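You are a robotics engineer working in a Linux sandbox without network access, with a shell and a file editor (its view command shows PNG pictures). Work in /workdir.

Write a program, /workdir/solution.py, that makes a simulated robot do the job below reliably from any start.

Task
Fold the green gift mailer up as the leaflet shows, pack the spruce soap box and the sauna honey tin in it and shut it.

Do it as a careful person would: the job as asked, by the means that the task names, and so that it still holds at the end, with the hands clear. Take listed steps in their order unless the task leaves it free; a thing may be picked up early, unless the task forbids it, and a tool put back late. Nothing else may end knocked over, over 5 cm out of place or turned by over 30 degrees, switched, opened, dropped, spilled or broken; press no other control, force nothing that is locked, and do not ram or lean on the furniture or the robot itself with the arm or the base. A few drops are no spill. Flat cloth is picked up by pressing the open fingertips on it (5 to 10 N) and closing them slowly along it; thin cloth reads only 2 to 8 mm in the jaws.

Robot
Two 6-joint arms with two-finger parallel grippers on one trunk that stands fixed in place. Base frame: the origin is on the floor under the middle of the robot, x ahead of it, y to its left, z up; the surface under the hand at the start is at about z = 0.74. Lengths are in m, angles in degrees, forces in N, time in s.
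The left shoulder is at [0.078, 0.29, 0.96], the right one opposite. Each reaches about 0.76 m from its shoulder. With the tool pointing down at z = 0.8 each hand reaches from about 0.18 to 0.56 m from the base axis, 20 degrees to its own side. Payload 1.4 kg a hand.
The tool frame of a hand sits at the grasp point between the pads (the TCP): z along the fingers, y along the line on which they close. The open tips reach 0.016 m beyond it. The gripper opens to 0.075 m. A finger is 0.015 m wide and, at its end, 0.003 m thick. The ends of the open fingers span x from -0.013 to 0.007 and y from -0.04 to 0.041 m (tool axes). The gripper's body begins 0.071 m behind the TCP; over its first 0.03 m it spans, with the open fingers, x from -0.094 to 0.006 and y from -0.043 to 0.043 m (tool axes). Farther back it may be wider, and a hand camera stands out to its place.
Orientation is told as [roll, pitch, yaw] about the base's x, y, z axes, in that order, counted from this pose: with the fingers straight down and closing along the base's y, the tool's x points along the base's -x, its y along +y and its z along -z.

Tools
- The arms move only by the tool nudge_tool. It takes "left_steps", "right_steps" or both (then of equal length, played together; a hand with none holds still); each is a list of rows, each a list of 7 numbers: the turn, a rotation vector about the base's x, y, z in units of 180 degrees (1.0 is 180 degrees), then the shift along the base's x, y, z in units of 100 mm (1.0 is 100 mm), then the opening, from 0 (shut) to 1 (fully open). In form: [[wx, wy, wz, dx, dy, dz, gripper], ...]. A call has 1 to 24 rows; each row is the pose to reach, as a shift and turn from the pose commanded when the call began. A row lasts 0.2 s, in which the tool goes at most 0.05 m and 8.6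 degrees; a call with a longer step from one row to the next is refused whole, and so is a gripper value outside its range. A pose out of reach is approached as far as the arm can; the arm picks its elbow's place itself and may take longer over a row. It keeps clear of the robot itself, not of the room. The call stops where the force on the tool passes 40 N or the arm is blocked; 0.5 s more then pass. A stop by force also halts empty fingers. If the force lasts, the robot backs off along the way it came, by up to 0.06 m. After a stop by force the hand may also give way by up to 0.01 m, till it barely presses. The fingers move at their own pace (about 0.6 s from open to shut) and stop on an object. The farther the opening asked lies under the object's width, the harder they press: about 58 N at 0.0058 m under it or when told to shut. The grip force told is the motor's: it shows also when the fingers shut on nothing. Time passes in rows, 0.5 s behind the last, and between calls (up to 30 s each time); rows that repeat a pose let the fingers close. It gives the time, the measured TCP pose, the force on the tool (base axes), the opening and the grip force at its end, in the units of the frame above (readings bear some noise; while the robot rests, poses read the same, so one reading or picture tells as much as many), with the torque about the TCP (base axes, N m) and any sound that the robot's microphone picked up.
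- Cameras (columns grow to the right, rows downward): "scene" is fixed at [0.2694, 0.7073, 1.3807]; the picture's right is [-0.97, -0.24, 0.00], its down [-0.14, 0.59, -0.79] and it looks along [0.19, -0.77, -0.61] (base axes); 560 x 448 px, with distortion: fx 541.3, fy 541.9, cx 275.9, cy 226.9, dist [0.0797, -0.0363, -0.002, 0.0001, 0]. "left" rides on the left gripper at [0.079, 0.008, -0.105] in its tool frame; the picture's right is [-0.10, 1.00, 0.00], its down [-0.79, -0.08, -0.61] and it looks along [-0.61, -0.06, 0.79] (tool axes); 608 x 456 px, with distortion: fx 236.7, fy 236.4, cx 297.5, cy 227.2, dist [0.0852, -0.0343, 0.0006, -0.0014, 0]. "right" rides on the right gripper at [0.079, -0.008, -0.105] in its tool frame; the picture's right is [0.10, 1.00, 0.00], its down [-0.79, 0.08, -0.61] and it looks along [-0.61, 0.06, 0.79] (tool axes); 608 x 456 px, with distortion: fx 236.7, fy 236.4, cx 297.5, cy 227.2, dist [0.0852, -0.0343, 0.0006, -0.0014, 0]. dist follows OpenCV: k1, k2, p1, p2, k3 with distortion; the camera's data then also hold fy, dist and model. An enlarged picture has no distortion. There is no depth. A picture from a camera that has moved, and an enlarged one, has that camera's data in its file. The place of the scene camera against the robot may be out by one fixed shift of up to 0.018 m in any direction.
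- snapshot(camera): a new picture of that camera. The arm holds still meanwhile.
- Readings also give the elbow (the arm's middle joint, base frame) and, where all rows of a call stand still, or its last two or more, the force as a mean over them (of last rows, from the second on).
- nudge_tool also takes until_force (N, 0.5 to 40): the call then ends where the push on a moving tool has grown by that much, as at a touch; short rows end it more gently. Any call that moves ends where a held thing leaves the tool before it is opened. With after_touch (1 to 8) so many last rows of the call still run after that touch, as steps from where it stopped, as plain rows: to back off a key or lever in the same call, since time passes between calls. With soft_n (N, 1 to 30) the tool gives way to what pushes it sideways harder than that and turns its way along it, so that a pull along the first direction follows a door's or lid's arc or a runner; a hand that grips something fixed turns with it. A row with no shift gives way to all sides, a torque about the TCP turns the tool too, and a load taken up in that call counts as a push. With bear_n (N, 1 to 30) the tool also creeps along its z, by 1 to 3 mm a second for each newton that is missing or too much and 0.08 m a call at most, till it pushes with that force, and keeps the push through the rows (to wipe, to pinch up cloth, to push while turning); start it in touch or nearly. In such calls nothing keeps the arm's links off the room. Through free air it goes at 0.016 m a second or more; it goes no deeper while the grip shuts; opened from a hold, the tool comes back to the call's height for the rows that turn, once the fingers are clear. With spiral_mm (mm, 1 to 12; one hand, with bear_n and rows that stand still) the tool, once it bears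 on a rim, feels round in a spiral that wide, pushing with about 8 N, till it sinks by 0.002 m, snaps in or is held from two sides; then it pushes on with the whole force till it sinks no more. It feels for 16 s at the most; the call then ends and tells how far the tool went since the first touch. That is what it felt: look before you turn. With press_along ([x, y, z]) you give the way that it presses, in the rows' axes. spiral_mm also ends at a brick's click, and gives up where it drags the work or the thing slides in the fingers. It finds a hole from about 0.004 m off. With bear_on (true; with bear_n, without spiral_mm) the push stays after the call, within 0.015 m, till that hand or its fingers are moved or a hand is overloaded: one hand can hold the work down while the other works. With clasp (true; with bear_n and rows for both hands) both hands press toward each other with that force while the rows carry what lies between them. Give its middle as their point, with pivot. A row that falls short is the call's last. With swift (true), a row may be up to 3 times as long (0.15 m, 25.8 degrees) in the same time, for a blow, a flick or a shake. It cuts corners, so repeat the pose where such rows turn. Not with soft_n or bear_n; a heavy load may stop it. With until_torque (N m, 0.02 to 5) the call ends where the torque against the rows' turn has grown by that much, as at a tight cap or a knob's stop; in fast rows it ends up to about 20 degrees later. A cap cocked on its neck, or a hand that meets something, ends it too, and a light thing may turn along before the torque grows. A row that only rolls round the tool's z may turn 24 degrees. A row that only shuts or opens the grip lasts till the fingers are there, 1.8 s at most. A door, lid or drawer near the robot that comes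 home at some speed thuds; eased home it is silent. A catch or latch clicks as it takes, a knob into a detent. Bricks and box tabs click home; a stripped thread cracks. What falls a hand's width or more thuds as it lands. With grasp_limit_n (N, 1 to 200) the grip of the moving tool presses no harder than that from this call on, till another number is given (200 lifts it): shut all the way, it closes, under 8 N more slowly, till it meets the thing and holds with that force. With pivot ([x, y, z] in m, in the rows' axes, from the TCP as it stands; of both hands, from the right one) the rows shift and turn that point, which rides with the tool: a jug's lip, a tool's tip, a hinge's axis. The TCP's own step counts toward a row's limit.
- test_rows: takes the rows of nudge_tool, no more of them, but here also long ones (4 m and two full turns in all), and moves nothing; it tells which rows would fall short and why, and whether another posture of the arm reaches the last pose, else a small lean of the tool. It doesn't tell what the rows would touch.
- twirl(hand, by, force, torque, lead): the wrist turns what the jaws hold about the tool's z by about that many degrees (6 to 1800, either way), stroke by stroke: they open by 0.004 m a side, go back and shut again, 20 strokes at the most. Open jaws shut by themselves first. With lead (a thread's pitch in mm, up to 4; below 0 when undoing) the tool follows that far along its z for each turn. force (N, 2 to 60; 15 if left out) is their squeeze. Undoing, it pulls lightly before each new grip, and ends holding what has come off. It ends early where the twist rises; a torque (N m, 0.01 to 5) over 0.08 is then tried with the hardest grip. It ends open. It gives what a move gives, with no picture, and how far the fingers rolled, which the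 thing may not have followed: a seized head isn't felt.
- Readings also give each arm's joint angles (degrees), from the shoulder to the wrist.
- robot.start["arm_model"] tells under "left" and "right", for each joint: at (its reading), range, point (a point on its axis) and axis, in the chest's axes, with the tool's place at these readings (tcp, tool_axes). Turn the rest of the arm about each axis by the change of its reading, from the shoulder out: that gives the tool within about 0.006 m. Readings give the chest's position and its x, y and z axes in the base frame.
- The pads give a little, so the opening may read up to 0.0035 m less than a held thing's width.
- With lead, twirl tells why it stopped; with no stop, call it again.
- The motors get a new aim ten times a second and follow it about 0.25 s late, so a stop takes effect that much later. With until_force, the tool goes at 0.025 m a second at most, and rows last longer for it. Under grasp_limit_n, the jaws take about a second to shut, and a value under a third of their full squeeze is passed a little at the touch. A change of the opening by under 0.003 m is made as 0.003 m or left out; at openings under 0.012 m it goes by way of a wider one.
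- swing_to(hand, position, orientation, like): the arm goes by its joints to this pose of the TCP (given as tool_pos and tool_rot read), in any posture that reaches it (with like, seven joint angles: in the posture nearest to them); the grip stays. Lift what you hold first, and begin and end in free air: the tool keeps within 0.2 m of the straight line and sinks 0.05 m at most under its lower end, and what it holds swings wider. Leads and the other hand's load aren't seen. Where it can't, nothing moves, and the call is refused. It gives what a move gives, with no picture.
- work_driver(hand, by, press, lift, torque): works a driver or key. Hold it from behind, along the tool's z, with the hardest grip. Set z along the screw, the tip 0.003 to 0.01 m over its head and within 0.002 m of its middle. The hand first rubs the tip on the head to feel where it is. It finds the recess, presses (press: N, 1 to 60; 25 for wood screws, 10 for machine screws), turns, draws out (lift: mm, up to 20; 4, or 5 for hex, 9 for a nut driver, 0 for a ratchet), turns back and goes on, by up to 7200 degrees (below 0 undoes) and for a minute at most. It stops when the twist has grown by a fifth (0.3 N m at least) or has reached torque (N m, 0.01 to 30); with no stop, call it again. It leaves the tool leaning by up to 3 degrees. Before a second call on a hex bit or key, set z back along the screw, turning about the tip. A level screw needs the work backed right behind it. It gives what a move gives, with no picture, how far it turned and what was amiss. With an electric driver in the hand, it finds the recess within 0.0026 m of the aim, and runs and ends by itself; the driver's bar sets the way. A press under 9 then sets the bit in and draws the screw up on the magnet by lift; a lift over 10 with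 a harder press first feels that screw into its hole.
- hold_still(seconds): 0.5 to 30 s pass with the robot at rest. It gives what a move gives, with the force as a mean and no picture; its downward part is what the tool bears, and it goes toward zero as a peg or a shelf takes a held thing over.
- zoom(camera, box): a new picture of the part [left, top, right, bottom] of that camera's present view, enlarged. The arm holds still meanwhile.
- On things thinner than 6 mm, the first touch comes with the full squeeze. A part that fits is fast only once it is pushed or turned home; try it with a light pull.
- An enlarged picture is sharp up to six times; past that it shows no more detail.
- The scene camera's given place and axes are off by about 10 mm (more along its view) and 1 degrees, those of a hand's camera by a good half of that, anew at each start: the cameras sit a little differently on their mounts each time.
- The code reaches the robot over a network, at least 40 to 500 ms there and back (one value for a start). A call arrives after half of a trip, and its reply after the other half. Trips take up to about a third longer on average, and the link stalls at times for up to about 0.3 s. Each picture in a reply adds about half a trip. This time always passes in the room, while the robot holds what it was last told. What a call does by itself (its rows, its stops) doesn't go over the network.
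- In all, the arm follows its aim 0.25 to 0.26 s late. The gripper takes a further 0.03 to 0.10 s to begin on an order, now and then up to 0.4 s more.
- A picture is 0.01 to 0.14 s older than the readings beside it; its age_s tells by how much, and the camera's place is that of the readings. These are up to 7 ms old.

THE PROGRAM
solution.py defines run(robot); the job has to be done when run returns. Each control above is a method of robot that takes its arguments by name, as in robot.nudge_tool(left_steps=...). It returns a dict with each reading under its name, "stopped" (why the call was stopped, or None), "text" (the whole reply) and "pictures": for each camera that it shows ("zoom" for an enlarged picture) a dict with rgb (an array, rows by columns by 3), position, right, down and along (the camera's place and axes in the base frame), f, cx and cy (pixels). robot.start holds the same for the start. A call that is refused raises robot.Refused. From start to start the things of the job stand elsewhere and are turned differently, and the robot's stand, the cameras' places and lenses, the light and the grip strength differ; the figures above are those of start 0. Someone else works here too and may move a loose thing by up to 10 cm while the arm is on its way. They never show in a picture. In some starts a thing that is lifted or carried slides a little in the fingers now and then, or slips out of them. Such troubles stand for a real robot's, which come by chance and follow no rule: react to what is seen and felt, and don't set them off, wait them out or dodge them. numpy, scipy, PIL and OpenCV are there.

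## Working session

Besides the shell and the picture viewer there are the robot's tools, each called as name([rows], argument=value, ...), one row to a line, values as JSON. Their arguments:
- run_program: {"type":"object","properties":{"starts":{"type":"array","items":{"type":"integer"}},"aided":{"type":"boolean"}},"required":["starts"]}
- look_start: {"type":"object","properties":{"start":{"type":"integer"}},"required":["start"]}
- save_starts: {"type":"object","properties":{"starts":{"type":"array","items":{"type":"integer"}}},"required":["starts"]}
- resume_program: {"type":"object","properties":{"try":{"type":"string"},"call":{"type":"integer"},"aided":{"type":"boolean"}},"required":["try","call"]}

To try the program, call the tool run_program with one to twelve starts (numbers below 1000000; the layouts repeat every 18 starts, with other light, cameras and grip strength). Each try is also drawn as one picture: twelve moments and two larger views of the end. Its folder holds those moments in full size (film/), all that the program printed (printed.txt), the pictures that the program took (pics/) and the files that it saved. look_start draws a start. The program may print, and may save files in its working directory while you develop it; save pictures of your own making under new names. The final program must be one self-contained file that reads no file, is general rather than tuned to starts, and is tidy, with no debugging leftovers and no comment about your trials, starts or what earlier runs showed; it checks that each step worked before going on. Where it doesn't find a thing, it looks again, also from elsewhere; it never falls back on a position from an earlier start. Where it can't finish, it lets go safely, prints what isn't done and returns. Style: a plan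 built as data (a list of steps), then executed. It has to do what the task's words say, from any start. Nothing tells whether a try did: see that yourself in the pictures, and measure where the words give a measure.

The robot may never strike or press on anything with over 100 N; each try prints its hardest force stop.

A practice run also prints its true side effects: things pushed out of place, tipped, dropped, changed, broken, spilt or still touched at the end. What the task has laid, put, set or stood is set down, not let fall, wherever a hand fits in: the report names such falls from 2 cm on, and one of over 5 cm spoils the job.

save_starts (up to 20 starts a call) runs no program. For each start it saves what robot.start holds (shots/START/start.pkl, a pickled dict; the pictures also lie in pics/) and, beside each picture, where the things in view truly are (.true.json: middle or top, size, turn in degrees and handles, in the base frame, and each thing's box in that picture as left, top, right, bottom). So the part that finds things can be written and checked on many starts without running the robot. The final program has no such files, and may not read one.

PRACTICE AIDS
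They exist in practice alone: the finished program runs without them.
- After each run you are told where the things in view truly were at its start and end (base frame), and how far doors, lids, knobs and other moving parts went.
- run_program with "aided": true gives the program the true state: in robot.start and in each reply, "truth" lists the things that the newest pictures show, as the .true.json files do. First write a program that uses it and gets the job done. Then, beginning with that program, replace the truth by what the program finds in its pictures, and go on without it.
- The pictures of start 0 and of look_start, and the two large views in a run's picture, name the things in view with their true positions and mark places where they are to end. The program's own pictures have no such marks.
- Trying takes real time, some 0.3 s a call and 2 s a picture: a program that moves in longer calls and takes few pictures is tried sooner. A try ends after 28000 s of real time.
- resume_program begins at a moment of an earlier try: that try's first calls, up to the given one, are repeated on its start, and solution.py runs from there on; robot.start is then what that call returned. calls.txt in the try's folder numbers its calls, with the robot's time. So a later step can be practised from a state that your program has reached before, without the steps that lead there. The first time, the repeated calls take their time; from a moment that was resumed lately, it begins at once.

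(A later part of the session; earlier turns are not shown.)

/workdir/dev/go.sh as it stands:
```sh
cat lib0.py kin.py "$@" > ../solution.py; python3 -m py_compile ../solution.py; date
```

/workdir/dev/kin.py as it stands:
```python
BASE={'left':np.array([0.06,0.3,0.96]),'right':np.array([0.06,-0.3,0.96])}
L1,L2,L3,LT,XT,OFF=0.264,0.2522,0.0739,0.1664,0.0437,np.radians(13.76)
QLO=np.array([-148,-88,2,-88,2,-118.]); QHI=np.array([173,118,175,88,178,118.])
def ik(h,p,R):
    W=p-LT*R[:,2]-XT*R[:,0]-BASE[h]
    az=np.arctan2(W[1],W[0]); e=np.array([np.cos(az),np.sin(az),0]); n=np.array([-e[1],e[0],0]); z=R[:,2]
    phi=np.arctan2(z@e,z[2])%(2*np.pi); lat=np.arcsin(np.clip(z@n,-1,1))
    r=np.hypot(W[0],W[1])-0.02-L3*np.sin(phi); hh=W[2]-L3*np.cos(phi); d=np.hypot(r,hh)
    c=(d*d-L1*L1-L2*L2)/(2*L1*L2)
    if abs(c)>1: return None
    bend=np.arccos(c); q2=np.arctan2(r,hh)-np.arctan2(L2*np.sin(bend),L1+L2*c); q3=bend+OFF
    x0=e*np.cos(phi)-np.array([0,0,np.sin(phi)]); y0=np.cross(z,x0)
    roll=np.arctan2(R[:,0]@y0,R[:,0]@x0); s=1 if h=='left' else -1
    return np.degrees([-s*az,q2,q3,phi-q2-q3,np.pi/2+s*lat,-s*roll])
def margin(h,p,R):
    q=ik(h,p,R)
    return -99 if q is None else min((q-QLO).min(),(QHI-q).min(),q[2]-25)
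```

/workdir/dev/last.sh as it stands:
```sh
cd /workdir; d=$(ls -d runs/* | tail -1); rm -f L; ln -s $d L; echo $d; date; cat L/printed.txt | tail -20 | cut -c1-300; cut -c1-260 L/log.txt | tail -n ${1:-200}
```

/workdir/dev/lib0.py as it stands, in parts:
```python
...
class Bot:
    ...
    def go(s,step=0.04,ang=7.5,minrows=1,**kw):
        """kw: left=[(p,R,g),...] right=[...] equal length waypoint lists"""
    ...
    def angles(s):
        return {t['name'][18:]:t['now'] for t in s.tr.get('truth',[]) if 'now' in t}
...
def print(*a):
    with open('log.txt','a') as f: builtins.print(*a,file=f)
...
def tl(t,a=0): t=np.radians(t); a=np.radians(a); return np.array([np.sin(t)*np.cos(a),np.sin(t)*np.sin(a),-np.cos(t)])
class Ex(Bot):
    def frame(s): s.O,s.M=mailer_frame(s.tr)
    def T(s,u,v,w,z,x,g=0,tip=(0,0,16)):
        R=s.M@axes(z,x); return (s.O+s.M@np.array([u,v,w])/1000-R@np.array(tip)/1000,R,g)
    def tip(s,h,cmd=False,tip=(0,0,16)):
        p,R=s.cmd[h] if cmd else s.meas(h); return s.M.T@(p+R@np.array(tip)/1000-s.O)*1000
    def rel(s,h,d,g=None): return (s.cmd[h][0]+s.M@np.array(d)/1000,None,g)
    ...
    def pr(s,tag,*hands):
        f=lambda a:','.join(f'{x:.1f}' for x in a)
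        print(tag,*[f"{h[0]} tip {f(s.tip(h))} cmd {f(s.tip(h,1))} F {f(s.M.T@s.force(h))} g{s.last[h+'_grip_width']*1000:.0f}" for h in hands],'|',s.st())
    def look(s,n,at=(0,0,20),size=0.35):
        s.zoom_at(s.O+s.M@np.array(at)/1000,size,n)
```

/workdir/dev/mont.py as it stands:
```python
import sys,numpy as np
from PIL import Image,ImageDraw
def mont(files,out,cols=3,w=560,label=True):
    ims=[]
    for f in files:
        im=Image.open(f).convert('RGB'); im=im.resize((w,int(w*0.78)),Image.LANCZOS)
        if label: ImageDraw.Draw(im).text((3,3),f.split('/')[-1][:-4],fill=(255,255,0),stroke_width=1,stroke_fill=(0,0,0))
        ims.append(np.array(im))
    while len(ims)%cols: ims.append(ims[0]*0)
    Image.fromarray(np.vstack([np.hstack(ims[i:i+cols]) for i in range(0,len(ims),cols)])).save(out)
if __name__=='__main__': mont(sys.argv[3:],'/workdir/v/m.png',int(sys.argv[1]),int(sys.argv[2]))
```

run_program(starts=[17], aided=true)

```text
start 17: the program ran to its end; ended at 63 s after 51 calls; force stops 1, the hardest at 43 N; side effects: gift box is still touched; picture: runs/006_start17/film.png
truly, at the start (base frame, m): green gift mailer middle [0.384, -0.171, 0.741], turned -88.0 degrees; spruce soap box middle [0.39, 0.144, 0.753], turned -112.0 degrees; green gift mailer inside top [0.388, -0.171, 0.743], turned -88.0 degrees; sauna honey tin middle [0.474, 0.103, 0.753], turned -122.0 degrees; water jug middle [0.485, 0.67, 0.912], turned -70.0 degrees; green gift mailer front wall middle [0.3, -0.174, 0.741], turned to 0.0 degrees (shut 90.0, open 0.0); green gift mailer left front ear middle [0.297, -0.065, 0.741], turned to -0.0 degrees (shut 90.0, open 0.0); green gift mailer left outer wall middle [0.38, -0.052, 0.741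], turned to -0.0 degrees (shut 90.0, open 0.0); green gift mailer right front ear middle [0.305, -0.283, 0.741], turned to -0.0 degrees (shut 90.0, open 0.0); green gift mailer left wall top middle [0.378, -0.018, 0.741], turned to 0.0 degrees (shut 90.0, open 0.0); green gift mailer back wall middle [0.468, -0.168, 0.741], turned to -0.0 degrees (shut 90.0, open 0.0); green gift mailer right outer wall middle [0.388, -0.29, 0.741], turned to -0.0 degrees (shut 90.0, open 0.0); green gift mailer left inner wall middle [0.377, 0.015, 0.741], turned to 0.0 degrees (shut 90.0, open 0.0); green gift mailer left back ear middle [0.463, -0.059, 0.741], turned to 0.0 degrees (shut 90.0, open 0.0); green gift mailer right wall top middle [0.389, -0.324, 0.741], turned to 0.0 degrees (shut 90.0, open 0.0); green gift mailer right back ear middle [0.471, -0.277, 0.741], turned to 0.0 degrees (shut 90.0, open 0.0)
truly, at the end (base frame, m): green gift mailer middle [0.388, -0.174, 0.741], turned -85.0 degrees; spruce soap box middle [0.39, 0.144, 0.753], turned -112.0 degrees; green gift mailer inside top [0.392, -0.173, 0.743], turned -85.0 degrees; sauna honey tin middle [0.474, 0.103, 0.753], turned -122.0 degrees; green gift mailer left back ear middle [0.462, -0.058, 0.742], turned to 0.0 degrees (shut 90.0, open 0.0); green gift mailer left outer wall middle [0.378, -0.055, 0.742], turned to 0.0 degrees (shut 90.0, open 0.0); green gift mailer front wall middle [0.304, -0.181, 0.742], turned to 1.2 degrees (shut 90.0, open 0.0); green gift mailer left wall top middle [0.375, -0.021, 0.742], turned to -0.0 degrees (shut 90.0, open 0.0); green gift mailer back wall middle [0.473, -0.166, 0.741], turned to -0.0 degrees (shut 90.0, open 0.0); green gift mailer right front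 ear middle [0.315, -0.289, 0.742], turned to 0.0 degrees (shut 90.0, open 0.0); green gift mailer left inner wall middle [0.372, 0.012, 0.742], turned to -0.0 degrees (shut 90.0, open 0.0); green gift mailer left front ear middle [0.296, -0.073, 0.742], turned to -0.0 degrees (shut 90.0, open 0.0); green gift mailer left lid wing middle [0.547, -0.06, 0.742], turned to 0.0 degrees (shut 90.0, open 0.0); green gift mailer lid middle [0.555, -0.159, 0.741], turned to 0.0 degrees (shut 90.0, open 0.0); green gift mailer right outer wall middle [0.399, -0.292, 0.741], turned to -0.0 degrees (shut 90.0, open 0.0); green gift mailer right back ear middle [0.481, -0.275, 0.742], turned to 0.0 degrees (shut 90.0, open 0.0)
truly, parts that move: green gift mailer front wall turns from 90 (shut) to 0 (open) degrees: 0 at the start, 0 to 1.9 on the way, 1.2 at the end; green gift mailer left front ear turns from 90 (shut) to 0 (open) degrees: -0 at the start, -0 to -0 on the way, -0 at the end; green gift mailer left outer wall turns from 90 (shut) to 0 (open) degrees: -0 at the start, -0 to -0 on the way, 0 at the end; green gift mailer right front ear turns from 90 (shut) to 0 (open) degrees: -0 at the start, -0 to -0 on the way, 0 at the end; green gift mailer left wall top turns from 90 (shut) to 0 (open) degrees: 0 at the start, 0 to 0 on the way, -0 at the end; green gift mailer back wall turns from 90 (shut) to 0 (open) degrees: -0 at the start, -0 to 0.2 on the way, -0 at the end; green gift mailer right outer wall turns from 90 (shut) to 0 (open) degrees: -0 at the start, -0 to -0 on the way, -0 at the end; green gift mailer left inner wall turns from 90 (shut) to 0 (open) degrees: 0 at the start, 0 to 0 on the way, -0 at the end
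```

```bash
cd /workdir/dev; sh last.sh;  python3 mont.py 4 360 ../L/{s0pos,s0bear,s20pos,s20bear,u0pos,u0bear,u20pos,u20bear}.png
```

```text
runs/006_start17
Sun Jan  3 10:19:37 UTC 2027
hold l tip 34.7,55.7,10.3 cmd 40.0,55.0,-3.0 F 2.4,3.8,14.3 g0 |  M[0 0 1] y-88 t0
0 pos
a r tip -124.7,-30.5,11.8 cmd -122.0,-30.0,12.0 F -2.0,0.1,1.1 g0 |  M[0 0 1] y-88 t0
   stopped: stopped in row 7 (right hand): the force on the tool changed by as much as was asked; the commanded pose now lies on the row's line, as far along as the tool got
touch r tip -123.6,-30.2,0.6 cmd -123.6,-30.2,0.6 F -2.7,-0.1,1.3 g0 |  M[0 0 1] y-88 t0
fw r tip -120.6,-30.6,0.5 cmd -119.6,-30.2,0.6 F -2.5,-1.0,3.7 g0 |  M[0 0 1] y-88 t0
fw r tip -117.5,-30.8,0.8 cmd -115.6,-30.2,0.6 F -3.5,-0.1,2.1 g0 |  M[0 0 1] y-88 t0
fw r tip -116.4,-31.7,1.1 cmd -111.6,-30.2,0.6 F -4.6,-1.0,1.9 g0 |  M[ 1 -1  2] y-87 t0
fw r tip -115.5,-33.1,0.8 cmd -107.6,-30.2,0.6 F -4.2,-1.6,2.9 g0 |  M[ 1 -1  1] y-87 t0
up r tip -114.1,-33.9,4.0 cmd -106.6,-30.2,5.6 F -1.7,-0.2,-2.4 g0 | F=2 M[ 2 -1  2] y-87 t0
up r tip -106.3,-29.7,8.5 cmd -104.6,-30.2,10.6 F 0.7,0.7,-1.8 g0 | F=1 M[ 2 -1  1] y-86 t0
up r tip -100.7,-27.9,12.9 cmd -101.6,-30.2,15.6 F 0.1,0.3,-3.1 g0 | F=1 M[ 2 -1  1] y-86 t0
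up r tip -96.3,-27.5,18.8 cmd -97.6,-30.2,20.6 F 0.5,1.3,-2.1 g0 | F=1 M[ 2 -1  1] y-86 t0
seen | F=1 M[ 2 -1  1] y-86 t0
back r tip -127.9,-30.7,20.1 cmd -127.6,-30.2,20.6 F 1.9,1.6,-0.4 g0 | F=1 M[ 2 -1  1] y-86 t0
0 bear
a r tip -123.5,-30.1,12.1 cmd -122.0,-30.0,12.0 F -2.2,-0.7,1.4 g0 | F=1 M[ 2 -2  1] y-86 t0
touch r tip -121.5,-29.1,3.3 cmd -122.0,-30.0,6.0 F -0.8,0.5,1.6 g0 | F=1 M[ 2 -2  1] y-86 t0
 [0.1, -0.2, 91.9]
right_ft_force: [-0.8, 0.5, 1.6]
right_ft_torque: [0.02, 0.02, -0.05]
right_grip_width: 0.0
right_grip_force: 41.7
right_joint angles: [34.5, 18.9, 0.0, 141.2, 19.9, 89.8, -57.4]
right_elbow: [0.1471, -0.2399, 1.2101]
right joints allow a turn about the tool's z of: [190.0, -60.0]
chest position: [0.0003, 0.0, 0.96]
chest axes: [[1.0, 0.0, 0.0], [0.0, 1.0, 0.0], [0.0, 0.0, 1.0]]
fw r tip -114.7,-29.2,0.8 cmd -114.0,-30.0,6.0 F -2.3,-0.4,1.9 g0 | F=1 M[ 2 -2  1] y-86 t0
fw r tip -114.1,-29.9,0.6 cmd -106.0,-30.0,6.0 F -4.1,1.0,6.4 g0 | F=1 M[ 3 -2  1] y-86 t0
up r tip -112.2,-31.5,2.7 cmd -105.0,-30.0,11.0 F -1.7,-0.4,-3.1 g0 | F=2 M[ 4 -2  2] y-85 t0
up r tip -105.4,-29.0,8.0 cmd -103.0,-30.0,16.0 F -0.5,-0.5,-2.2 g0 | F=1 M[ 4 -3  1] y-85 t0
up r tip -99.0,-27.5,12.8 cmd -100.0,-30.0,21.0 F 0.6,-0.5,-1.7 g0 | F=1 M[ 4 -3  1] y-85 t0
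up r tip -95.1,-27.6,17.5 cmd -96.0,-30.0,26.0 F -1.0,0.2,-2.4 g0 | F=1 M[ 4 -3  1] y-85 t0
seen | F=1 M[ 4 -3  1] y-85 t0
back r tip -125.9,-30.4,19.9 cmd -126.0,-30.0,26.0 F 1.8,0.8,-1.3 g0 | F=1 M[ 4 -3  2] y-85 t0
20 pos
a r tip -125.9,-30.1,5.1 cmd -122.0,-30.0,12.0 F 0.7,-0.3,1.7 g0 | F=1 M[ 4 -3  1] y-85 t0
   stopped: stopped in row 4 (right hand): the force on the tool changed by as much as was asked; the commanded pose now lies on the row's line, as far along as the tool got
touch r tip -123.4,-30.3,2.2 cmd -123.4,-30.3,2.2 F -2.6,1.8,8.8 g0 | F=1 M[ 4 -3  1] y-85 t0
fw r tip -122.9,-31.1,2.0 cmd -119.4,-30.3,2.2 F -8.6,2.5,13.9 g0 | F=1 M[ 4 -3  1] y-85 t0
fw r tip -122.8,-31.5,1.6 cmd -115.4,-30.3,2.2 F -14.6,5.0,25.1 g0 | F=1 M[ 4 -3  1] y-85 t0
fw r tip -123.2,-32.7,0.4 cmd -111.4,-30.3,2.2 F -18.4,6.9,33.5 g0 | F=1 M[ 4 -3  2] y-85 t0
   stopped: stopped in row 2 (right hand): the force on the tool passed its limit at 43 N (the readings are from after the stop); the commanded pose is now the measured one
fw r tip -122.0,-31.3,1.5 cmd -122.0,-31.3,1.5 F -7.1,2.8,19.9 g0 | F=1 M[ 4 -3  2] y-85 t0
up r tip -122.6,-32.2,3.1 cmd -121.0,-31.3,6.5 F -1.2,0.1,-2.9 g0 | F=1 M[ 4 -3  2] y-85 t0
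up r tip -120.1,-31.7,8.5 cmd -119.0,-31.3,11.5 F -0.3,0.4,-2.1 g0 | F=1 M[ 4 -3  2] y-85 t0
up r tip -117.1,-32.3,14.0 cmd -116.0,-31.3,16.5 F -1.0,-0.7,-2.9 g0 | F=1 M[ 4 -3  2] y-85 t0
up r tip -113.0,-32.9,18.8 cmd -112.0,-31.3,21.5 F 0.8,1.0,-2.1 g0 | F=1 M[ 4 -3  2] y-85 t0
seen | F=1 M[ 4 -3  2] y-85 t0
back r tip -143.6,-31.0,18.2 cmd -142.0,-31.3,21.5 F 1.2,0.4,-2.2 g0 | F=1 M[ 4 -3  1] y-85 t0
20 bear
a r tip -128.4,-33.1,9.0 cmd -122.0,-30.0,12.0 F -1.3,-0.8,1.3 g0 | F=1 M[ 4 -3  1] y-85 t0
touch r tip -126.8,-32.7,1.7 cmd -122.0,-30.0,6.0 F -11.7,2.7,28.4 g0 | F=1 M[ 4 -3  1] y-85 t0
right_ft_torque: [0.3, 0.13, 0.06]
right_grip_width: 0.0002
right_grip_force: 1.2
right_joint angles: [44.8, 12.6, 0.0, 158.4, -4.9, 103.5, -48.7]
right_elbow: [0.1149, -0.245, 1.218]
right joints allow a turn about the tool's z of: [30.0, -10.0]
chest position: [-0.0004, 0.0, 0.9601]
chest axes: [[1.0, 0.0, 0.0005], [0.0, 1.0, -0.0003], [-0.0005, 0.0003, 1.0]]
stops so far: 1, the hardest at 43 N
fw r tip -115.5,-32.0,11.1 cmd -114.0,-30.0,6.0 F -1.9,0.1,1.4 g0 | F=1 M[ 4 -3  1] y-85 t0
fw r tip -109.5,-34.3,7.3 cmd -106.0,-30.0,6.0 F -1.9,0.1,1.7 g0 | F=1 M[ 4 -3  1] y-85 t0
up r tip -105.4,-31.7,12.6 cmd -105.0,-30.0,11.0 F -0.5,0.1,-2.2 g0 | F=1 M[ 4 -3  1] y-85 t0
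up r tip -103.4,-32.3,17.4 cmd -103.0,-30.0,16.0 F -0.1,0.5,-3.0 g0 | F=1 M[ 4 -3  1] y-85 t0
up r tip -100.1,-32.5,22.2 cmd -100.0,-30.0,21.0 F -0.1,0.1,-1.9 g0 | F=1 M[ 4 -3  1] y-85 t0
up r tip -96.1,-32.7,27.3 cmd -96.0,-30.0,26.0 F 0.3,0.5,-1.9 g0 | F=1 M[ 4 -3  1] y-85 t0
seen | F=1 M[ 4 -3  1] y-85 t0
back r tip -125.7,-28.2,25.7 cmd -126.0,-30.0,26.0 F 1.9,1.1,-1.3 g0 | F=1 M[ 4 -3  1] y-85 t0
```

View /workdir/v/m.png

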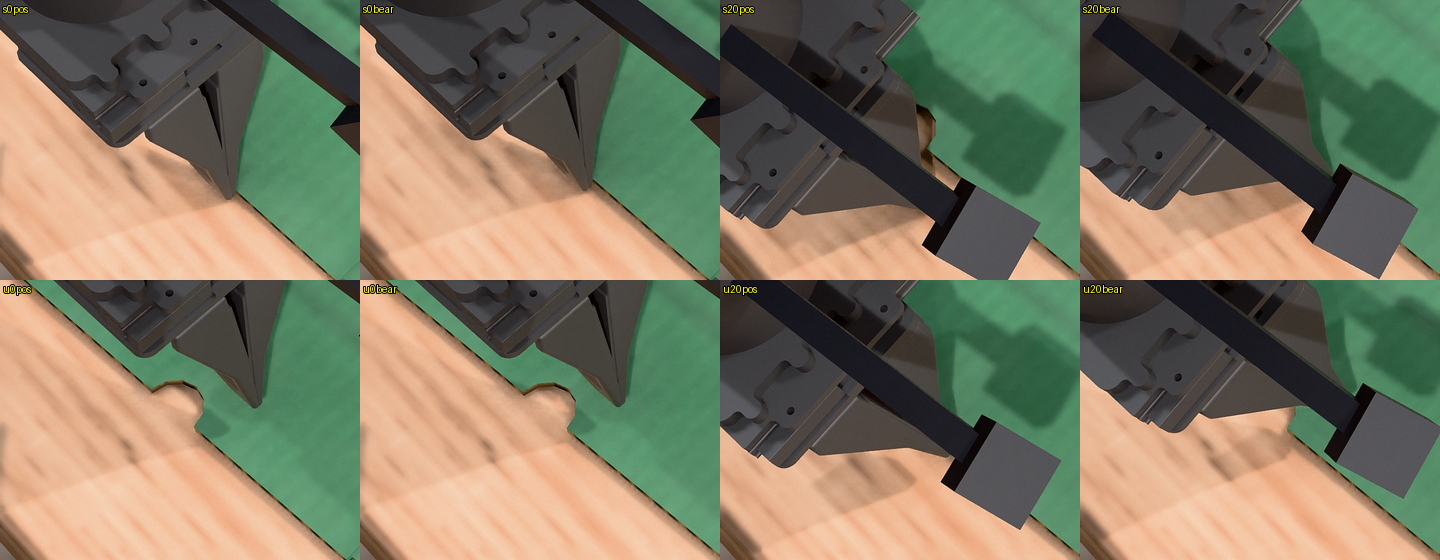

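```bash
cd /workdir/dev; cat > e2.py <<'E'
def run(robot):
    b=Ex(robot); b.frame(); T=b.T
    zl=tl(35,110); xl=[0.4,-1,0]
    g=0.6; tp=(0,-g*37.5,16)
    b.go(right=T(30,10,60,zl,xl),left=T(-125,35,60,tl(10),[0,1,0],g,tp))
    b.go(right=T(30,10,-5,zl,xl),minrows=4); b.pr('hold','right'); b.look('p0',(-60,0,0))
    b.tip=lambda h,cmd=False: Ex.tip(b,h,cmd,tp if h=='left' else (0,0,16))
    for t in (12,25,40):
        print(t)
        b.go(left=T(-122,35,14,tl(t),[0,1,0],g,tp),minrows=3); b.pr('a','left')
        b.go(left=T(-122,35,-10,tl(t),[0,1,0],g,tp),minrows=8,until_force=4); b.pr('touch','left')
        for k in range(4): b.go(left=b.rel('left',(4.5,0,0.2)),minrows=2); b.pr('fw','left')
        b.look(f's{t}',(-110,35,0),0.12)
        for k in range(4): b.go(left=b.rel('left',(1+k,0,5)),minrows=2); b.pr('up','left')
        b.look(f'u{t}',(-110,35,0),0.12); b.pr('seen')
        b.go(left=b.rel('left',(-30,0,0)),minrows=2); b.pr('back','left')
E
sh go.sh e2.py
```

```text
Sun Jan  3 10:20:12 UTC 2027
```

run_program(starts=[17], aided=true)

```text
start 17: the program ran to its end; ended at 50 s after 42 calls; force stops 0; side effects: none; picture: runs/007_start17/film.png
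truly, at the start (base frame, m): green gift mailer middle [0.384, -0.171, 0.741], turned -88.0 degrees; spruce soap box middle [0.39, 0.144, 0.753], turned -112.0 degrees; green gift mailer inside top [0.388, -0.171, 0.743], turned -88.0 degrees; sauna honey tin middle [0.474, 0.103, 0.753], turned -122.0 degrees; water jug middle [0.485, 0.67, 0.912], turned -70.0 degrees; green gift mailer front wall middle [0.3, -0.174, 0.741], turned to 0.0 degrees (shut 90.0, open 0.0); green gift mailer left front ear middle [0.297, -0.065, 0.741], turned to -0.0 degrees (shut 90.0, open 0.0); green gift mailer left outer wall middle [0.38, -0.052, 0.741], turned to -0.0 degrees (shut 90.0, open 0.0); green gift mailer right front ear middle [0.305, -0.283, 0.741], turned to -0.0 degrees (shut 90.0, open 0.0); green gift mailer left wall top middle [0.378, -0.018, 0.741], turned to 0.0 degrees (shut 90.0, open 0.0); green gift mailer back wall middle [0.468, -0.168, 0.741], turned to -0.0 degrees (shut 90.0, open 0.0); green gift mailer right outer wall middle [0.388, -0.29, 0.741], turned to -0.0 degrees (shut 90.0, open 0.0); green gift mailer left inner wall middle [0.377, 0.015, 0.741], turned to 0.0 degrees (shut 90.0, open 0.0); green gift mailer left back ear middle [0.463, -0.059, 0.741], turned to 0.0 degrees (shut 90.0, open 0.0); green gift mailer right wall top middle [0.389, -0.324, 0.741], turned to 0.0 degrees (shut 90.0, open 0.0); green gift mailer right back ear middle [0.471, -0.277, 0.741], turned to 0.0 degrees (shut 90.0, open 0.0)
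truly, at the end (base frame, m): green gift mailer middle [0.394, -0.17, 0.742], turned -90.0 degrees; spruce soap box middle [0.39, 0.144, 0.753], turned -112.0 degrees; green gift mailer inside top [0.398, -0.17, 0.743], turned -90.0 degrees; sauna honey tin middle [0.474, 0.103, 0.753], turned -122.0 degrees; green gift mailer back wall middle [0.479, -0.17, 0.742], turned to -0.0 degrees (shut 90.0, open 0.0); green gift mailer front wall middle [0.31, -0.17, 0.742], turned to -0.0 degrees (shut 90.0, open 0.0); green gift mailer left front ear middle [0.311, -0.061, 0.742], turned to 0.0 degrees (shut 90.0, open 0.0); green gift mailer right outer wall middle [0.394, -0.289, 0.742], turned to 0.0 degrees (shut 90.0, open 0.0); green gift mailer left outer wall middle [0.394, -0.051, 0.742], turned to 0.0 degrees (shut 90.0, open 0.0); green gift mailer right back ear middle [0.477, -0.279, 0.742], turned to 0.0 degrees (shut 90.0, open 0.0); green gift mailer left back ear middle [0.477, -0.061, 0.742], turned to 0.0 degrees (shut 90.0, open 0.0); green gift mailer lid middle [0.561, -0.17, 0.742], turned to 0.0 degrees (shut 90.0, open 0.0); green gift mailer right front ear middle [0.311, -0.279, 0.742], turned to 0.0 degrees (shut 90.0, open 0.0); green gift mailer right wall top middle [0.394, -0.323, 0.742], turned to -0.0 degrees (shut 90.0, open 0.0); green gift mailer left wall top middle [0.394, -0.017, 0.742], turned to 0.0 degrees (shut 90.0, open 0.0); green gift mailer right lid wing middle [0.562, -0.269, 0.742], turned to 0.0 degrees (shut 90.0, open 0.0)
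truly, parts that move: green gift mailer front wall turns from 90 (shut) to 0 (open) degrees: 0 at the start, 0 to 0 on the way, -0 at the end; green gift mailer left front ear turns from 90 (shut) to 0 (open) degrees: -0 at the start, -0 to -0 on the way, 0 at the end; green gift mailer left outer wall turns from 90 (shut) to 0 (open) degrees: -0 at the start, -0 to -0 on the way, 0 at the end; green gift mailer right front ear turns from 90 (shut) to 0 (open) degrees: -0 at the start, -0 to -0 on the way, 0 at the end; green gift mailer left wall top turns from 90 (shut) to 0 (open) degrees: 0 at the start, 0 to 0 on the way, 0 at the end; green gift mailer back wall turns from 90 (shut) to 0 (open) degrees: -0 at the start, -0 to -0 on the way, -0 at the end; green gift mailer right outer wall turns from 90 (shut) to 0 (open) degrees: -0 at the start, -0 to -0 on the way, 0 at the end; green gift mailer left inner wall turns from 90 (shut) to 0 (open) degrees: 0 at the start, 0 to 0 on the way, -0 at the end
```

```bash
cd /workdir/dev; sh last.sh;  python3 mont.py 4 360 ../L/{p0,s12,s25,s40,p0,u12,u25,u40}.png
```

```text
runs/007_start17
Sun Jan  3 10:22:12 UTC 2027
hold r tip 25.1,9.7,3.6 cmd 30.0,10.0,-5.0 F -1.1,-3.8,15.7 g0 |  M[0 0 1] y-88 t0
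12
a l tip -125.4,37.6,16.1 cmd -122.0,35.0,14.0 F 0.4,-2.2,0.3 g44 |  M[0 0 1] y-88 t0
   stopped: stopped in row 4 (left hand): the force on the tool changed by as much as was asked; the commanded pose now lies on the row's line, as far along as the tool got
touch l tip -122.6,33.5,11.8 cmd -122.6,33.5,11.8 F -1.5,5.7,0.5 g44 |  M[0 0 1] y-88 t0
fw l tip -118.8,33.4,11.1 cmd -118.1,33.5,12.0 F 0.5,-2.7,0.5 g44 |  M[0 0 1] y-88 t0
fw l tip -113.6,32.4,13.2 cmd -113.6,33.5,12.2 F -3.7,7.0,0.7 g44 |  M[0 0 1] y-88 t0
fw l tip -109.3,32.5,12.2 cmd -109.1,33.5,12.4 F -2.4,6.1,0.1 g44 |  M[0 0 1] y-88 t0
fw l tip -104.9,32.9,12.7 cmd -104.6,33.5,12.6 F -2.9,7.1,1.0 g44 |  M[0 0 1] y-88 t0
up l tip -103.4,33.7,15.4 cmd -103.6,33.5,17.6 F -1.0,4.7,-1.0 g44 |  M[0 0 1] y-88 t0
up l tip -101.2,33.5,20.8 cmd -101.6,33.5,22.6 F -1.7,4.6,0.8 g44 |  M[0 0 1] y-88 t0
up l tip -98.4,34.4,25.6 cmd -98.6,33.5,27.6 F -2.7,4.3,-0.1 g44 |  M[0 0 1] y-88 t0
up l tip -93.7,32.9,32.9 cmd -94.6,33.5,32.6 F -3.9,7.3,0.7 g44 |  M[0 0 1] y-88 t0
seen |  M[0 0 1] y-88 t0
back l tip -125.2,40.7,28.2 cmd -124.6,33.5,32.6 F 1.2,-7.4,-0.7 g44 |  M[0 0 1] y-88 t0
25
a l tip -128.2,44.2,9.9 cmd -122.0,35.0,14.0 F 0.9,-5.4,0.5 g44 |  M[0 0 1] y-88 t0
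   stopped: stopped in row 3 (left hand): the force on the tool changed by as much as was asked; the commanded pose now lies on the row's line, as far along as the tool got
touch l tip -128.4,39.6,9.2 cmd -128.4,39.6,9.2 F -0.8,-2.4,1.7 g44 |  M[0 0 1] y-88 t0
fw l tip -127.2,40.1,9.3 cmd -123.9,39.6,9.4 F -2.0,-2.6,3.8 g44 |  M[0 0 1] y-88 t0
fw l tip -122.3,39.1,11.0 cmd -119.4,39.6,9.6 F -2.9,6.1,1.6 g44 |  M[3 1 1] y-89 t0
fw l tip -117.4,39.1,11.6 cmd -114.9,39.6,9.8 F -0.2,1.7,1.3 g44 |  M[5 1 2] y-89 t0
fw l tip -113.4,40.3,11.5 cmd -110.4,39.6,10.0 F -2.3,6.2,1.1 g44 |  M[6 1 2] y-89 t0
up l tip -111.6,39.8,12.9 cmd -109.4,39.6,15.0 F -2.3,3.5,0.1 g44 |  M[6 1 2] y-89 t0
up l tip -108.9,38.6,18.1 cmd -107.4,39.6,20.0 F -0.9,2.7,-0.7 g44 |  M[6 1 2] y-89 t0
up l tip -106.1,38.7,22.5 cmd -104.4,39.6,25.0 F -1.1,2.2,-1.8 g44 |  M[6 1 2] y-89 t0
up l tip -101.4,39.1,27.2 cmd -100.4,39.6,30.0 F -1.4,3.3,-0.5 g44 |  M[6 1 2] y-89 t0
seen |  M[6 1 2] y-89 t0
back l tip -131.8,42.8,26.7 cmd -130.4,39.6,30.0 F 1.6,-6.3,-1.0 g44 |  M[6 1 2] y-89 t0
40
a l tip -126.4,37.8,14.1 cmd -122.0,35.0,14.0 F 0.1,0.3,1.5 g44 |  M[6 1 2] y-89 t0
   ! left hand out of reach, approached as far as the arm can row 3 (row 3: the arm would meet the robot's body; short by 0.003 m and 0.0 degrees)
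   stopped: stopped in row 4 (left hand): the force on the tool changed by as much as was asked; the commanded pose now lies on the row's line, as far along as the tool got
touch l tip -122.6,37.1,12.1 cmd -122.6,37.1,12.1 F -0.9,0.7,2.0 g44 |  M[6 1 2] y-89 t0
fw l tip -119.4,37.6,12.4 cmd -118.1,37.1,12.3 F -0.9,4.1,2.1 g44 |  M[7 1 2] y-90 t0
fw l tip -114.0,38.4,13.7 cmd -113.6,37.1,12.5 F 0.9,5.7,1.8 g44 |  M[10  1  2] y-90 t0
fw l tip -110.0,38.3,14.0 cmd -109.1,37.1,12.7 F -1.3,1.2,1.2 g44 |  M[10  1  2] y-90 t0
fw l tip -105.2,39.0,14.5 cmd -104.6,37.1,12.9 F 0.5,1.2,0.9 g44 |  M[10  1  2] y-90 t0
up l tip -103.6,37.9,16.1 cmd -103.6,37.1,17.9 F -0.7,1.7,-1.7 g44 |  M[10  1  2] y-90 t0
up l tip -101.6,37.9,18.8 cmd -101.6,37.1,22.9 F -0.0,-0.7,-1.4 g44 |  M[10  1  2] y-90 t0
up l tip -97.8,36.9,24.0 cmd -98.6,37.1,27.9 F 0.3,-0.5,-1.6 g44 |  M[10  1  2] y-90 t0
up l tip -93.0,37.5,29.6 cmd -94.6,37.1,32.9 F -0.5,-2.4,-2.0 g44 |  M[10  1  2] y-90 t0
seen |  M[10  1  2] y-90 t0
back l tip -122.4,37.3,29.5 cmd -124.6,37.1,32.9 F 0.4,-5.8,-2.2 g44 |  M[10  1  2] y-90 t0
```

View /workdir/v/m.png

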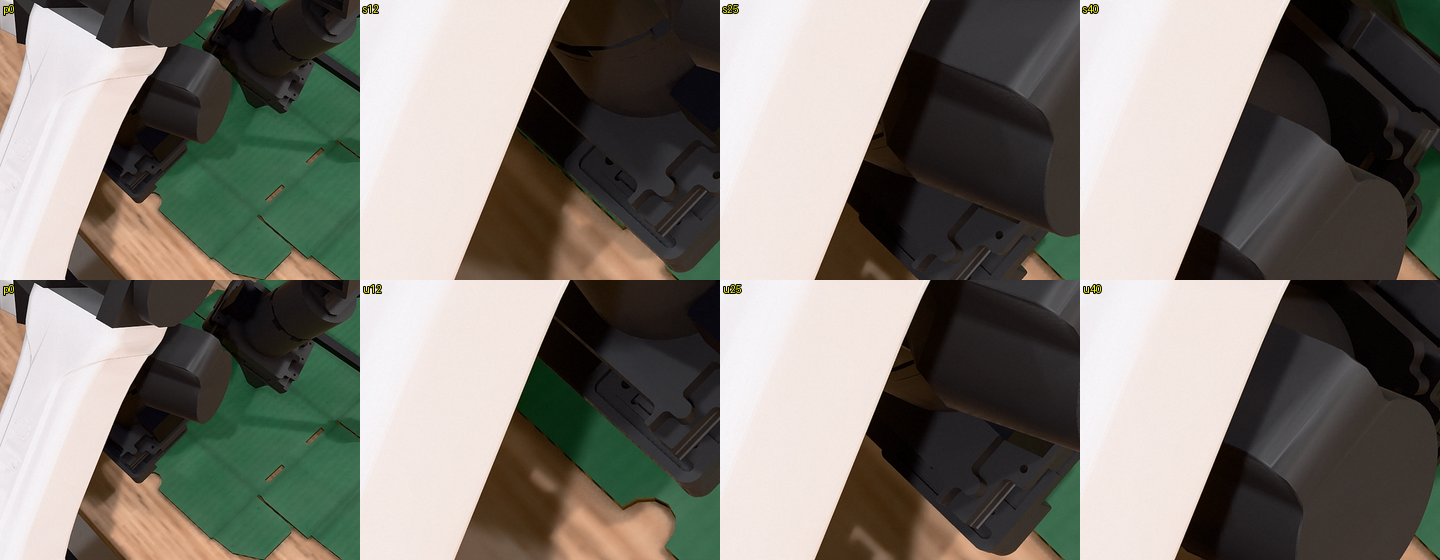

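```bash
cd /workdir/dev; cat > e2.py <<'E'
def run(robot):
    b=Ex(robot); b.frame(); T=b.T
    zl=tl(35,-110); xl=[-0.4,1,0]
    g=0.6; tp=(0,g*37.5,16); X=[0,-1,0]
    b.go(left=T(40,45,60,zl,xl),right=T(-125,30,60,tl(10),X,g,tp))
    b.go(left=T(40,45,-5,zl,xl),minrows=4); b.pr('hold','left'); b.look('p0',(-60,0,0))
    b.tip=lambda h,cmd=False: Ex.tip(b,h,cmd,tp if h=='right' else (0,0,16))
    for t in (10,20,30):
        print(t)
        b.go(right=T(-117,30,12,tl(t),X,g,tp),minrows=3); b.pr('a','right')
        b.go(right=T(-117,30,-2,tl(t),X,g,tp),minrows=4); b.pr('touch','right')
        w=b.tip('right')[2]
        b.go(right=T(-117,30,w+0.5,tl(t),X,g,tp),minrows=2); b.pr('ease','right'); b.look(f'a{t}',(-110,30,0),0.12)
        for k in range(3): b.go(right=b.rel('right',(5,0,0.3)),minrows=2); b.pr('fw','right')
        b.look(f's{t}',(-110,30,0),0.12)
        for k in range(4): b.go(right=b.rel('right',(1+k,0,5)),minrows=2); b.pr('up','right')
        b.look(f'u{t}',(-110,30,0),0.12); b.pr('seen')
        if b.angles().get('front wall',0)>8: break
        b.go(right=b.rel('right',(-30,0,0)),minrows=2); b.pr('back','right')
    g=1;tp=(0,g*37.5,16)
    for k,(u,w) in enumerate(((-75,25),(-58,30))):
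        b.go(right=T(u,30,w,tl(t),X,g,tp),minrows=4); b.pr('fold','right'); b.look(f'f{k}',(-60,0,0),0.25)
        b.go(right=T(u-35,30,w,tl(t),X,g,tp),minrows=3); b.pr('rel','right'); b.look(f'r{k}',(-60,0,0),0.25)
E
sh go.sh e2.py
```

```text
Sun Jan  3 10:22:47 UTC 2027
```

run_program(starts=[17], aided=true)

```text
start 17: the program ran to its end; ended at 60 s after 53 calls; force stops 0; side effects: gift box is still touched; picture: runs/008_start17/film.png
truly, at the start (base frame, m): green gift mailer middle [0.384, -0.171, 0.741], turned -88.0 degrees; spruce soap box middle [0.39, 0.144, 0.753], turned -112.0 degrees; green gift mailer inside top [0.388, -0.171, 0.743], turned -88.0 degrees; sauna honey tin middle [0.474, 0.103, 0.753], turned -122.0 degrees; water jug middle [0.485, 0.67, 0.912], turned -70.0 degrees; green gift mailer front wall middle [0.3, -0.174, 0.741], turned to 0.0 degrees (shut 90.0, open 0.0); green gift mailer left front ear middle [0.297, -0.065, 0.741], turned to -0.0 degrees (shut 90.0, open 0.0); green gift mailer left outer wall middle [0.38, -0.052, 0.741], turned to -0.0 degrees (shut 90.0, open 0.0); green gift mailer right front ear middle [0.305, -0.283, 0.741], turned to -0.0 degrees (shut 90.0, open 0.0); green gift mailer left wall top middle [0.378, -0.018, 0.741], turned to 0.0 degrees (shut 90.0, open 0.0); green gift mailer back wall middle [0.468, -0.168, 0.741], turned to -0.0 degrees (shut 90.0, open 0.0); green gift mailer right outer wall middle [0.388, -0.29, 0.741], turned to -0.0 degrees (shut 90.0, open 0.0); green gift mailer left inner wall middle [0.377, 0.015, 0.741], turned to 0.0 degrees (shut 90.0, open 0.0); green gift mailer left back ear middle [0.463, -0.059, 0.741], turned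 to 0.0 degrees (shut 90.0, open 0.0); green gift mailer right wall top middle [0.389, -0.324, 0.741], turned to 0.0 degrees (shut 90.0, open 0.0); green gift mailer right back ear middle [0.471, -0.277, 0.741], turned to 0.0 degrees (shut 90.0, open 0.0)
truly, at the end (base frame, m): green gift mailer middle [0.385, -0.173, 0.741], turned -87.0 degrees; spruce soap box middle [0.39, 0.144, 0.753], turned -112.0 degrees; green gift mailer inside top [0.389, -0.173, 0.743], turned -87.0 degrees; sauna honey tin middle [0.474, 0.103, 0.753], turned -122.0 degrees; green gift mailer left back ear middle [0.462, -0.06, 0.742], turned to 0.0 degrees (shut 90.0, open 0.0); green gift mailer front wall middle [0.301, -0.178, 0.742], turned to 0.8 degrees (shut 90.0, open 0.0); green gift mailer left outer wall middle [0.379, -0.055, 0.741], turned to 0.0 degrees (shut 90.0, open 0.0); green gift mailer back wall middle [0.47, -0.168, 0.741], turned to 0.0 degrees (shut 90.0, open 0.0); green gift mailer left wall top middle [0.377, -0.021, 0.742], turned to -0.0 degrees (shut 90.0, open 0.0); green gift mailer left front ear middle [0.296, -0.07, 0.742], turned to -0.0 degrees (shut 90.0, open 0.0); green gift mailer left inner wall middle [0.375, 0.012, 0.742], turned to 0.0 degrees (shut 90.0, open 0.0); green gift mailer left lid wing middle [0.547, -0.064, 0.742], turned to 0.0 degrees (shut 90.0, open 0.0); green gift mailer lid middle [0.553, -0.164, 0.741], turned to -0.0 degrees (shut 90.0, open 0.0); green gift mailer right front ear middle [0.309, -0.287, 0.742], turned to -0.0 degrees (shut 90.0, open 0.0); green gift mailer right outer wall middle [0.392, -0.292, 0.742], turned to -0.0 degrees (shut 90.0, open 0.0); green gift mailer right back ear middle [0.475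, -0.277, 0.742], turned to 0.0 degrees (shut 90.0, open 0.0)
truly, parts that move: green gift mailer front wall turns from 90 (shut) to 0 (open) degrees: 0 at the start, 0 to 2.3 on the way, 0.8 at the end; green gift mailer left front ear turns from 90 (shut) to 0 (open) degrees: -0 at the start, -0 to -0 on the way, -0 at the end; green gift mailer left outer wall turns from 90 (shut) to 0 (open) degrees: -0 at the start, -0 to -0 on the way, 0 at the end; green gift mailer right front ear turns from 90 (shut) to 0 (open) degrees: -0 at the start, -0 to -0 on the way, -0 at the end; green gift mailer left wall top turns from 90 (shut) to 0 (open) degrees: 0 at the start, 0 to 0 on the way, -0 at the end; green gift mailer back wall turns from 90 (shut) to 0 (open) degrees: -0 at the start, -0 to -0 on the way, 0 at the end; green gift mailer right outer wall turns from 90 (shut) to 0 (open) degrees: -0 at the start, -0 to -0 on the way, -0 at the end; green gift mailer left inner wall turns from 90 (shut) to 0 (open) degrees: 0 at the start, 0 to 0 on the way, 0 at the end
```

```bash
cd /workdir/dev; sh last.sh;  python3 mont.py 4 360 $(ls -tr ../L/*.png | grep -v film)
```

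```text
runs/008_start17
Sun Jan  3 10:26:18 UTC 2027
   margin left -99 15 16 None
   margin left -2.8684565609485055 0 4 [ 40.5918  79.0539  22.1315  63.7587  58.0241 -15.5651]
hold l tip 33.2,46.0,11.6 cmd 40.0,45.0,-5.0 F 3.9,4.5,17.8 g0 |  M[0 0 1] y-88 t0
10
a r tip -121.5,28.4,12.1 cmd -117.0,30.0,12.0 F 0.7,-0.3,1.6 g45 |  M[0 0 1] y-88 t0
touch r tip -119.6,29.0,0.7 cmd -117.0,30.0,-2.0 F -2.0,0.6,16.9 g45 |  M[0 0 1] y-88 t0
ease r tip -119.2,29.3,1.4 cmd -117.0,30.0,1.2 F 0.2,2.9,1.2 g45 |  M[0 0 1] y-88 t0
fw r tip -115.0,28.8,1.1 cmd -112.0,30.0,1.5 F -3.4,-1.4,1.0 g45 |  M[0 0 1] y-88 t0
fw r tip -114.6,28.5,1.7 cmd -107.0,30.0,1.8 F -3.8,-0.7,0.7 g45 |  M[0 0 1] y-88 t0
fw r tip -113.4,27.4,2.4 cmd -102.0,30.0,2.1 F -4.4,-1.3,0.3 g45 | F=1 M[ 0 -1  1] y-87 t0
up r tip -113.0,26.8,4.5 cmd -101.0,30.0,7.1 F -2.7,-0.1,-3.0 g45 | F=2 M[ 1 -1  1] y-87 t0
up r tip -104.7,29.7,10.0 cmd -99.0,30.0,12.1 F 0.7,0.7,-1.8 g45 | F=1 M[ 1 -1  1] y-87 t0
up r tip -97.0,32.6,15.2 cmd -96.0,30.0,17.1 F 0.0,0.2,-3.1 g45 | F=1 M[ 1 -1  1] y-87 t0
up r tip -93.0,33.2,20.4 cmd -92.0,30.0,22.1 F -0.7,0.7,-2.5 g45 | F=1 M[ 1 -1  1] y-87 t0
seen | F=1 M[ 1 -1  1] y-87 t0
back r tip -124.7,30.2,21.1 cmd -122.0,30.0,22.1 F 2.1,0.6,-0.8 g45 | F=1 M[ 1 -1  1] y-87 t0
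20
a r tip -122.6,28.5,11.0 cmd -117.0,30.0,12.0 F 1.3,0.4,-0.8 g45 | F=1 M[ 1 -1  1] y-87 t0
touch r tip -118.8,28.2,1.3 cmd -117.0,30.0,-2.0 F -6.1,1.2,21.9 g45 | F=1 M[ 1 -1  1] y-87 t0
ease r tip -118.4,28.5,2.4 cmd -117.0,30.0,1.8 F -2.0,2.4,6.3 g45 | F=1 M[ 1 -1  1] y-87 t0
fw r tip -117.2,28.6,2.5 cmd -112.0,30.0,2.1 F -3.8,-1.1,3.6 g45 | F=1 M[ 1 -1  1] y-87 t0
fw r tip -113.9,28.7,2.0 cmd -107.0,30.0,2.4 F -5.0,-1.2,4.6 g45 | F=1 M[ 1 -1  1] y-87 t0
fw r tip -113.4,28.3,2.0 cmd -102.0,30.0,2.7 F -7.3,0.4,9.0 g45 | F=1 M[ 1 -2  1] y-87 t0
up r tip -112.8,28.0,3.9 cmd -101.0,30.0,7.7 F -3.7,1.3,-3.6 g45 | F=2 M[ 2 -2  2] y-87 t0
up r tip -108.4,28.7,9.3 cmd -99.0,30.0,12.7 F 0.7,1.0,-1.8 g45 | F=1 M[ 2 -2  1] y-87 t0
up r tip -97.5,33.1,16.4 cmd -96.0,30.0,17.7 F -0.4,0.3,-1.6 g45 | F=1 M[ 2 -2  1] y-87 t0
up r tip -93.5,31.7,20.9 cmd -92.0,30.0,22.7 F 0.0,0.5,-2.0 g45 | F=1 M[ 2 -2  1] y-87 t0
seen | F=1 M[ 2 -2  1] y-87 t0
back r tip -121.5,32.4,21.6 cmd -122.0,30.0,22.7 F 1.0,1.3,-1.6 g45 | F=1 M[ 2 -2  1] y-87 t0
30
a r tip -121.5,27.7,10.5 cmd -117.0,30.0,12.0 F 1.1,0.2,1.0 g45 | F=1 M[ 2 -2  1] y-87 t0
touch r tip -119.1,26.0,1.8 cmd -117.0,30.0,-2.0 F -14.2,2.6,31.4 g45 | F=1 M[ 2 -2  1] y-87 t0
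ease r tip -118.6,26.9,3.1 cmd -117.0,30.0,2.3 F -6.1,1.9,9.9 g45 | F=1 M[ 2 -2  1] y-87 t0
fw r tip -118.0,26.3,3.0 cmd -112.0,30.0,2.6 F -11.1,2.3,19.9 g45 | F=1 M[ 2 -2  1] y-87 t0
fw r tip -117.7,26.0,2.4 cmd -107.0,30.0,2.9 F -14.3,3.8,24.8 g45 | F=1 M[ 2 -2  1] y-87 t0
fw r tip -117.3,25.5,2.2 cmd -102.0,30.0,3.2 F -19.2,4.8,34.4 g45 | F=1 M[ 2 -2  1] y-87 t0
up r tip -117.1,26.3,5.1 cmd -101.0,30.0,8.2 F -0.4,0.8,-1.5 g45 | F=1 M[ 2 -2  1] y-87 t0
up r tip -115.0,27.5,10.3 cmd -99.0,30.0,13.2 F -0.8,-0.2,-1.9 g45 | F=1 M[ 2 -2  1] y-87 t0
up r tip -111.8,26.4,16.4 cmd -96.0,30.0,18.2 F -0.7,-0.2,-2.4 g45 | F=1 M[ 2 -2  1] y-87 t0
up r tip -107.5,26.1,21.2 cmd -92.0,30.0,23.2 F -0.3,0.5,-2.5 g45 | F=1 M[ 2 -2  1] y-87 t0
seen | F=1 M[ 2 -2  1] y-87 t0
back r tip -136.1,26.7,21.8 cmd -122.0,30.0,23.2 F 2.3,1.5,-1.3 g45 | F=1 M[ 2 -2  1] y-87 t0
fold r tip -88.0,25.2,25.7 cmd -75.0,30.0,25.0 F -1.0,-1.5,0.4 g75 | F=1 M[ 1 -2  1] y-87 t0
rel r tip -125.3,27.1,23.5 cmd -110.0,30.0,25.0 F 1.3,1.5,-1.8 g75 | F=1 M[ 1 -2  1] y-87 t0
fold r tip -71.7,25.9,31.6 cmd -58.0,30.0,30.0 F -1.9,-2.1,1.9 g75 | F=1 M[ 1 -2  1] y-87 t0
rel r tip -108.2,27.6,29.9 cmd -93.0,30.0,30.0 F 1.7,1.5,-2.1 g75 | F=1 M[ 1 -2  1] y-87 t0
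```

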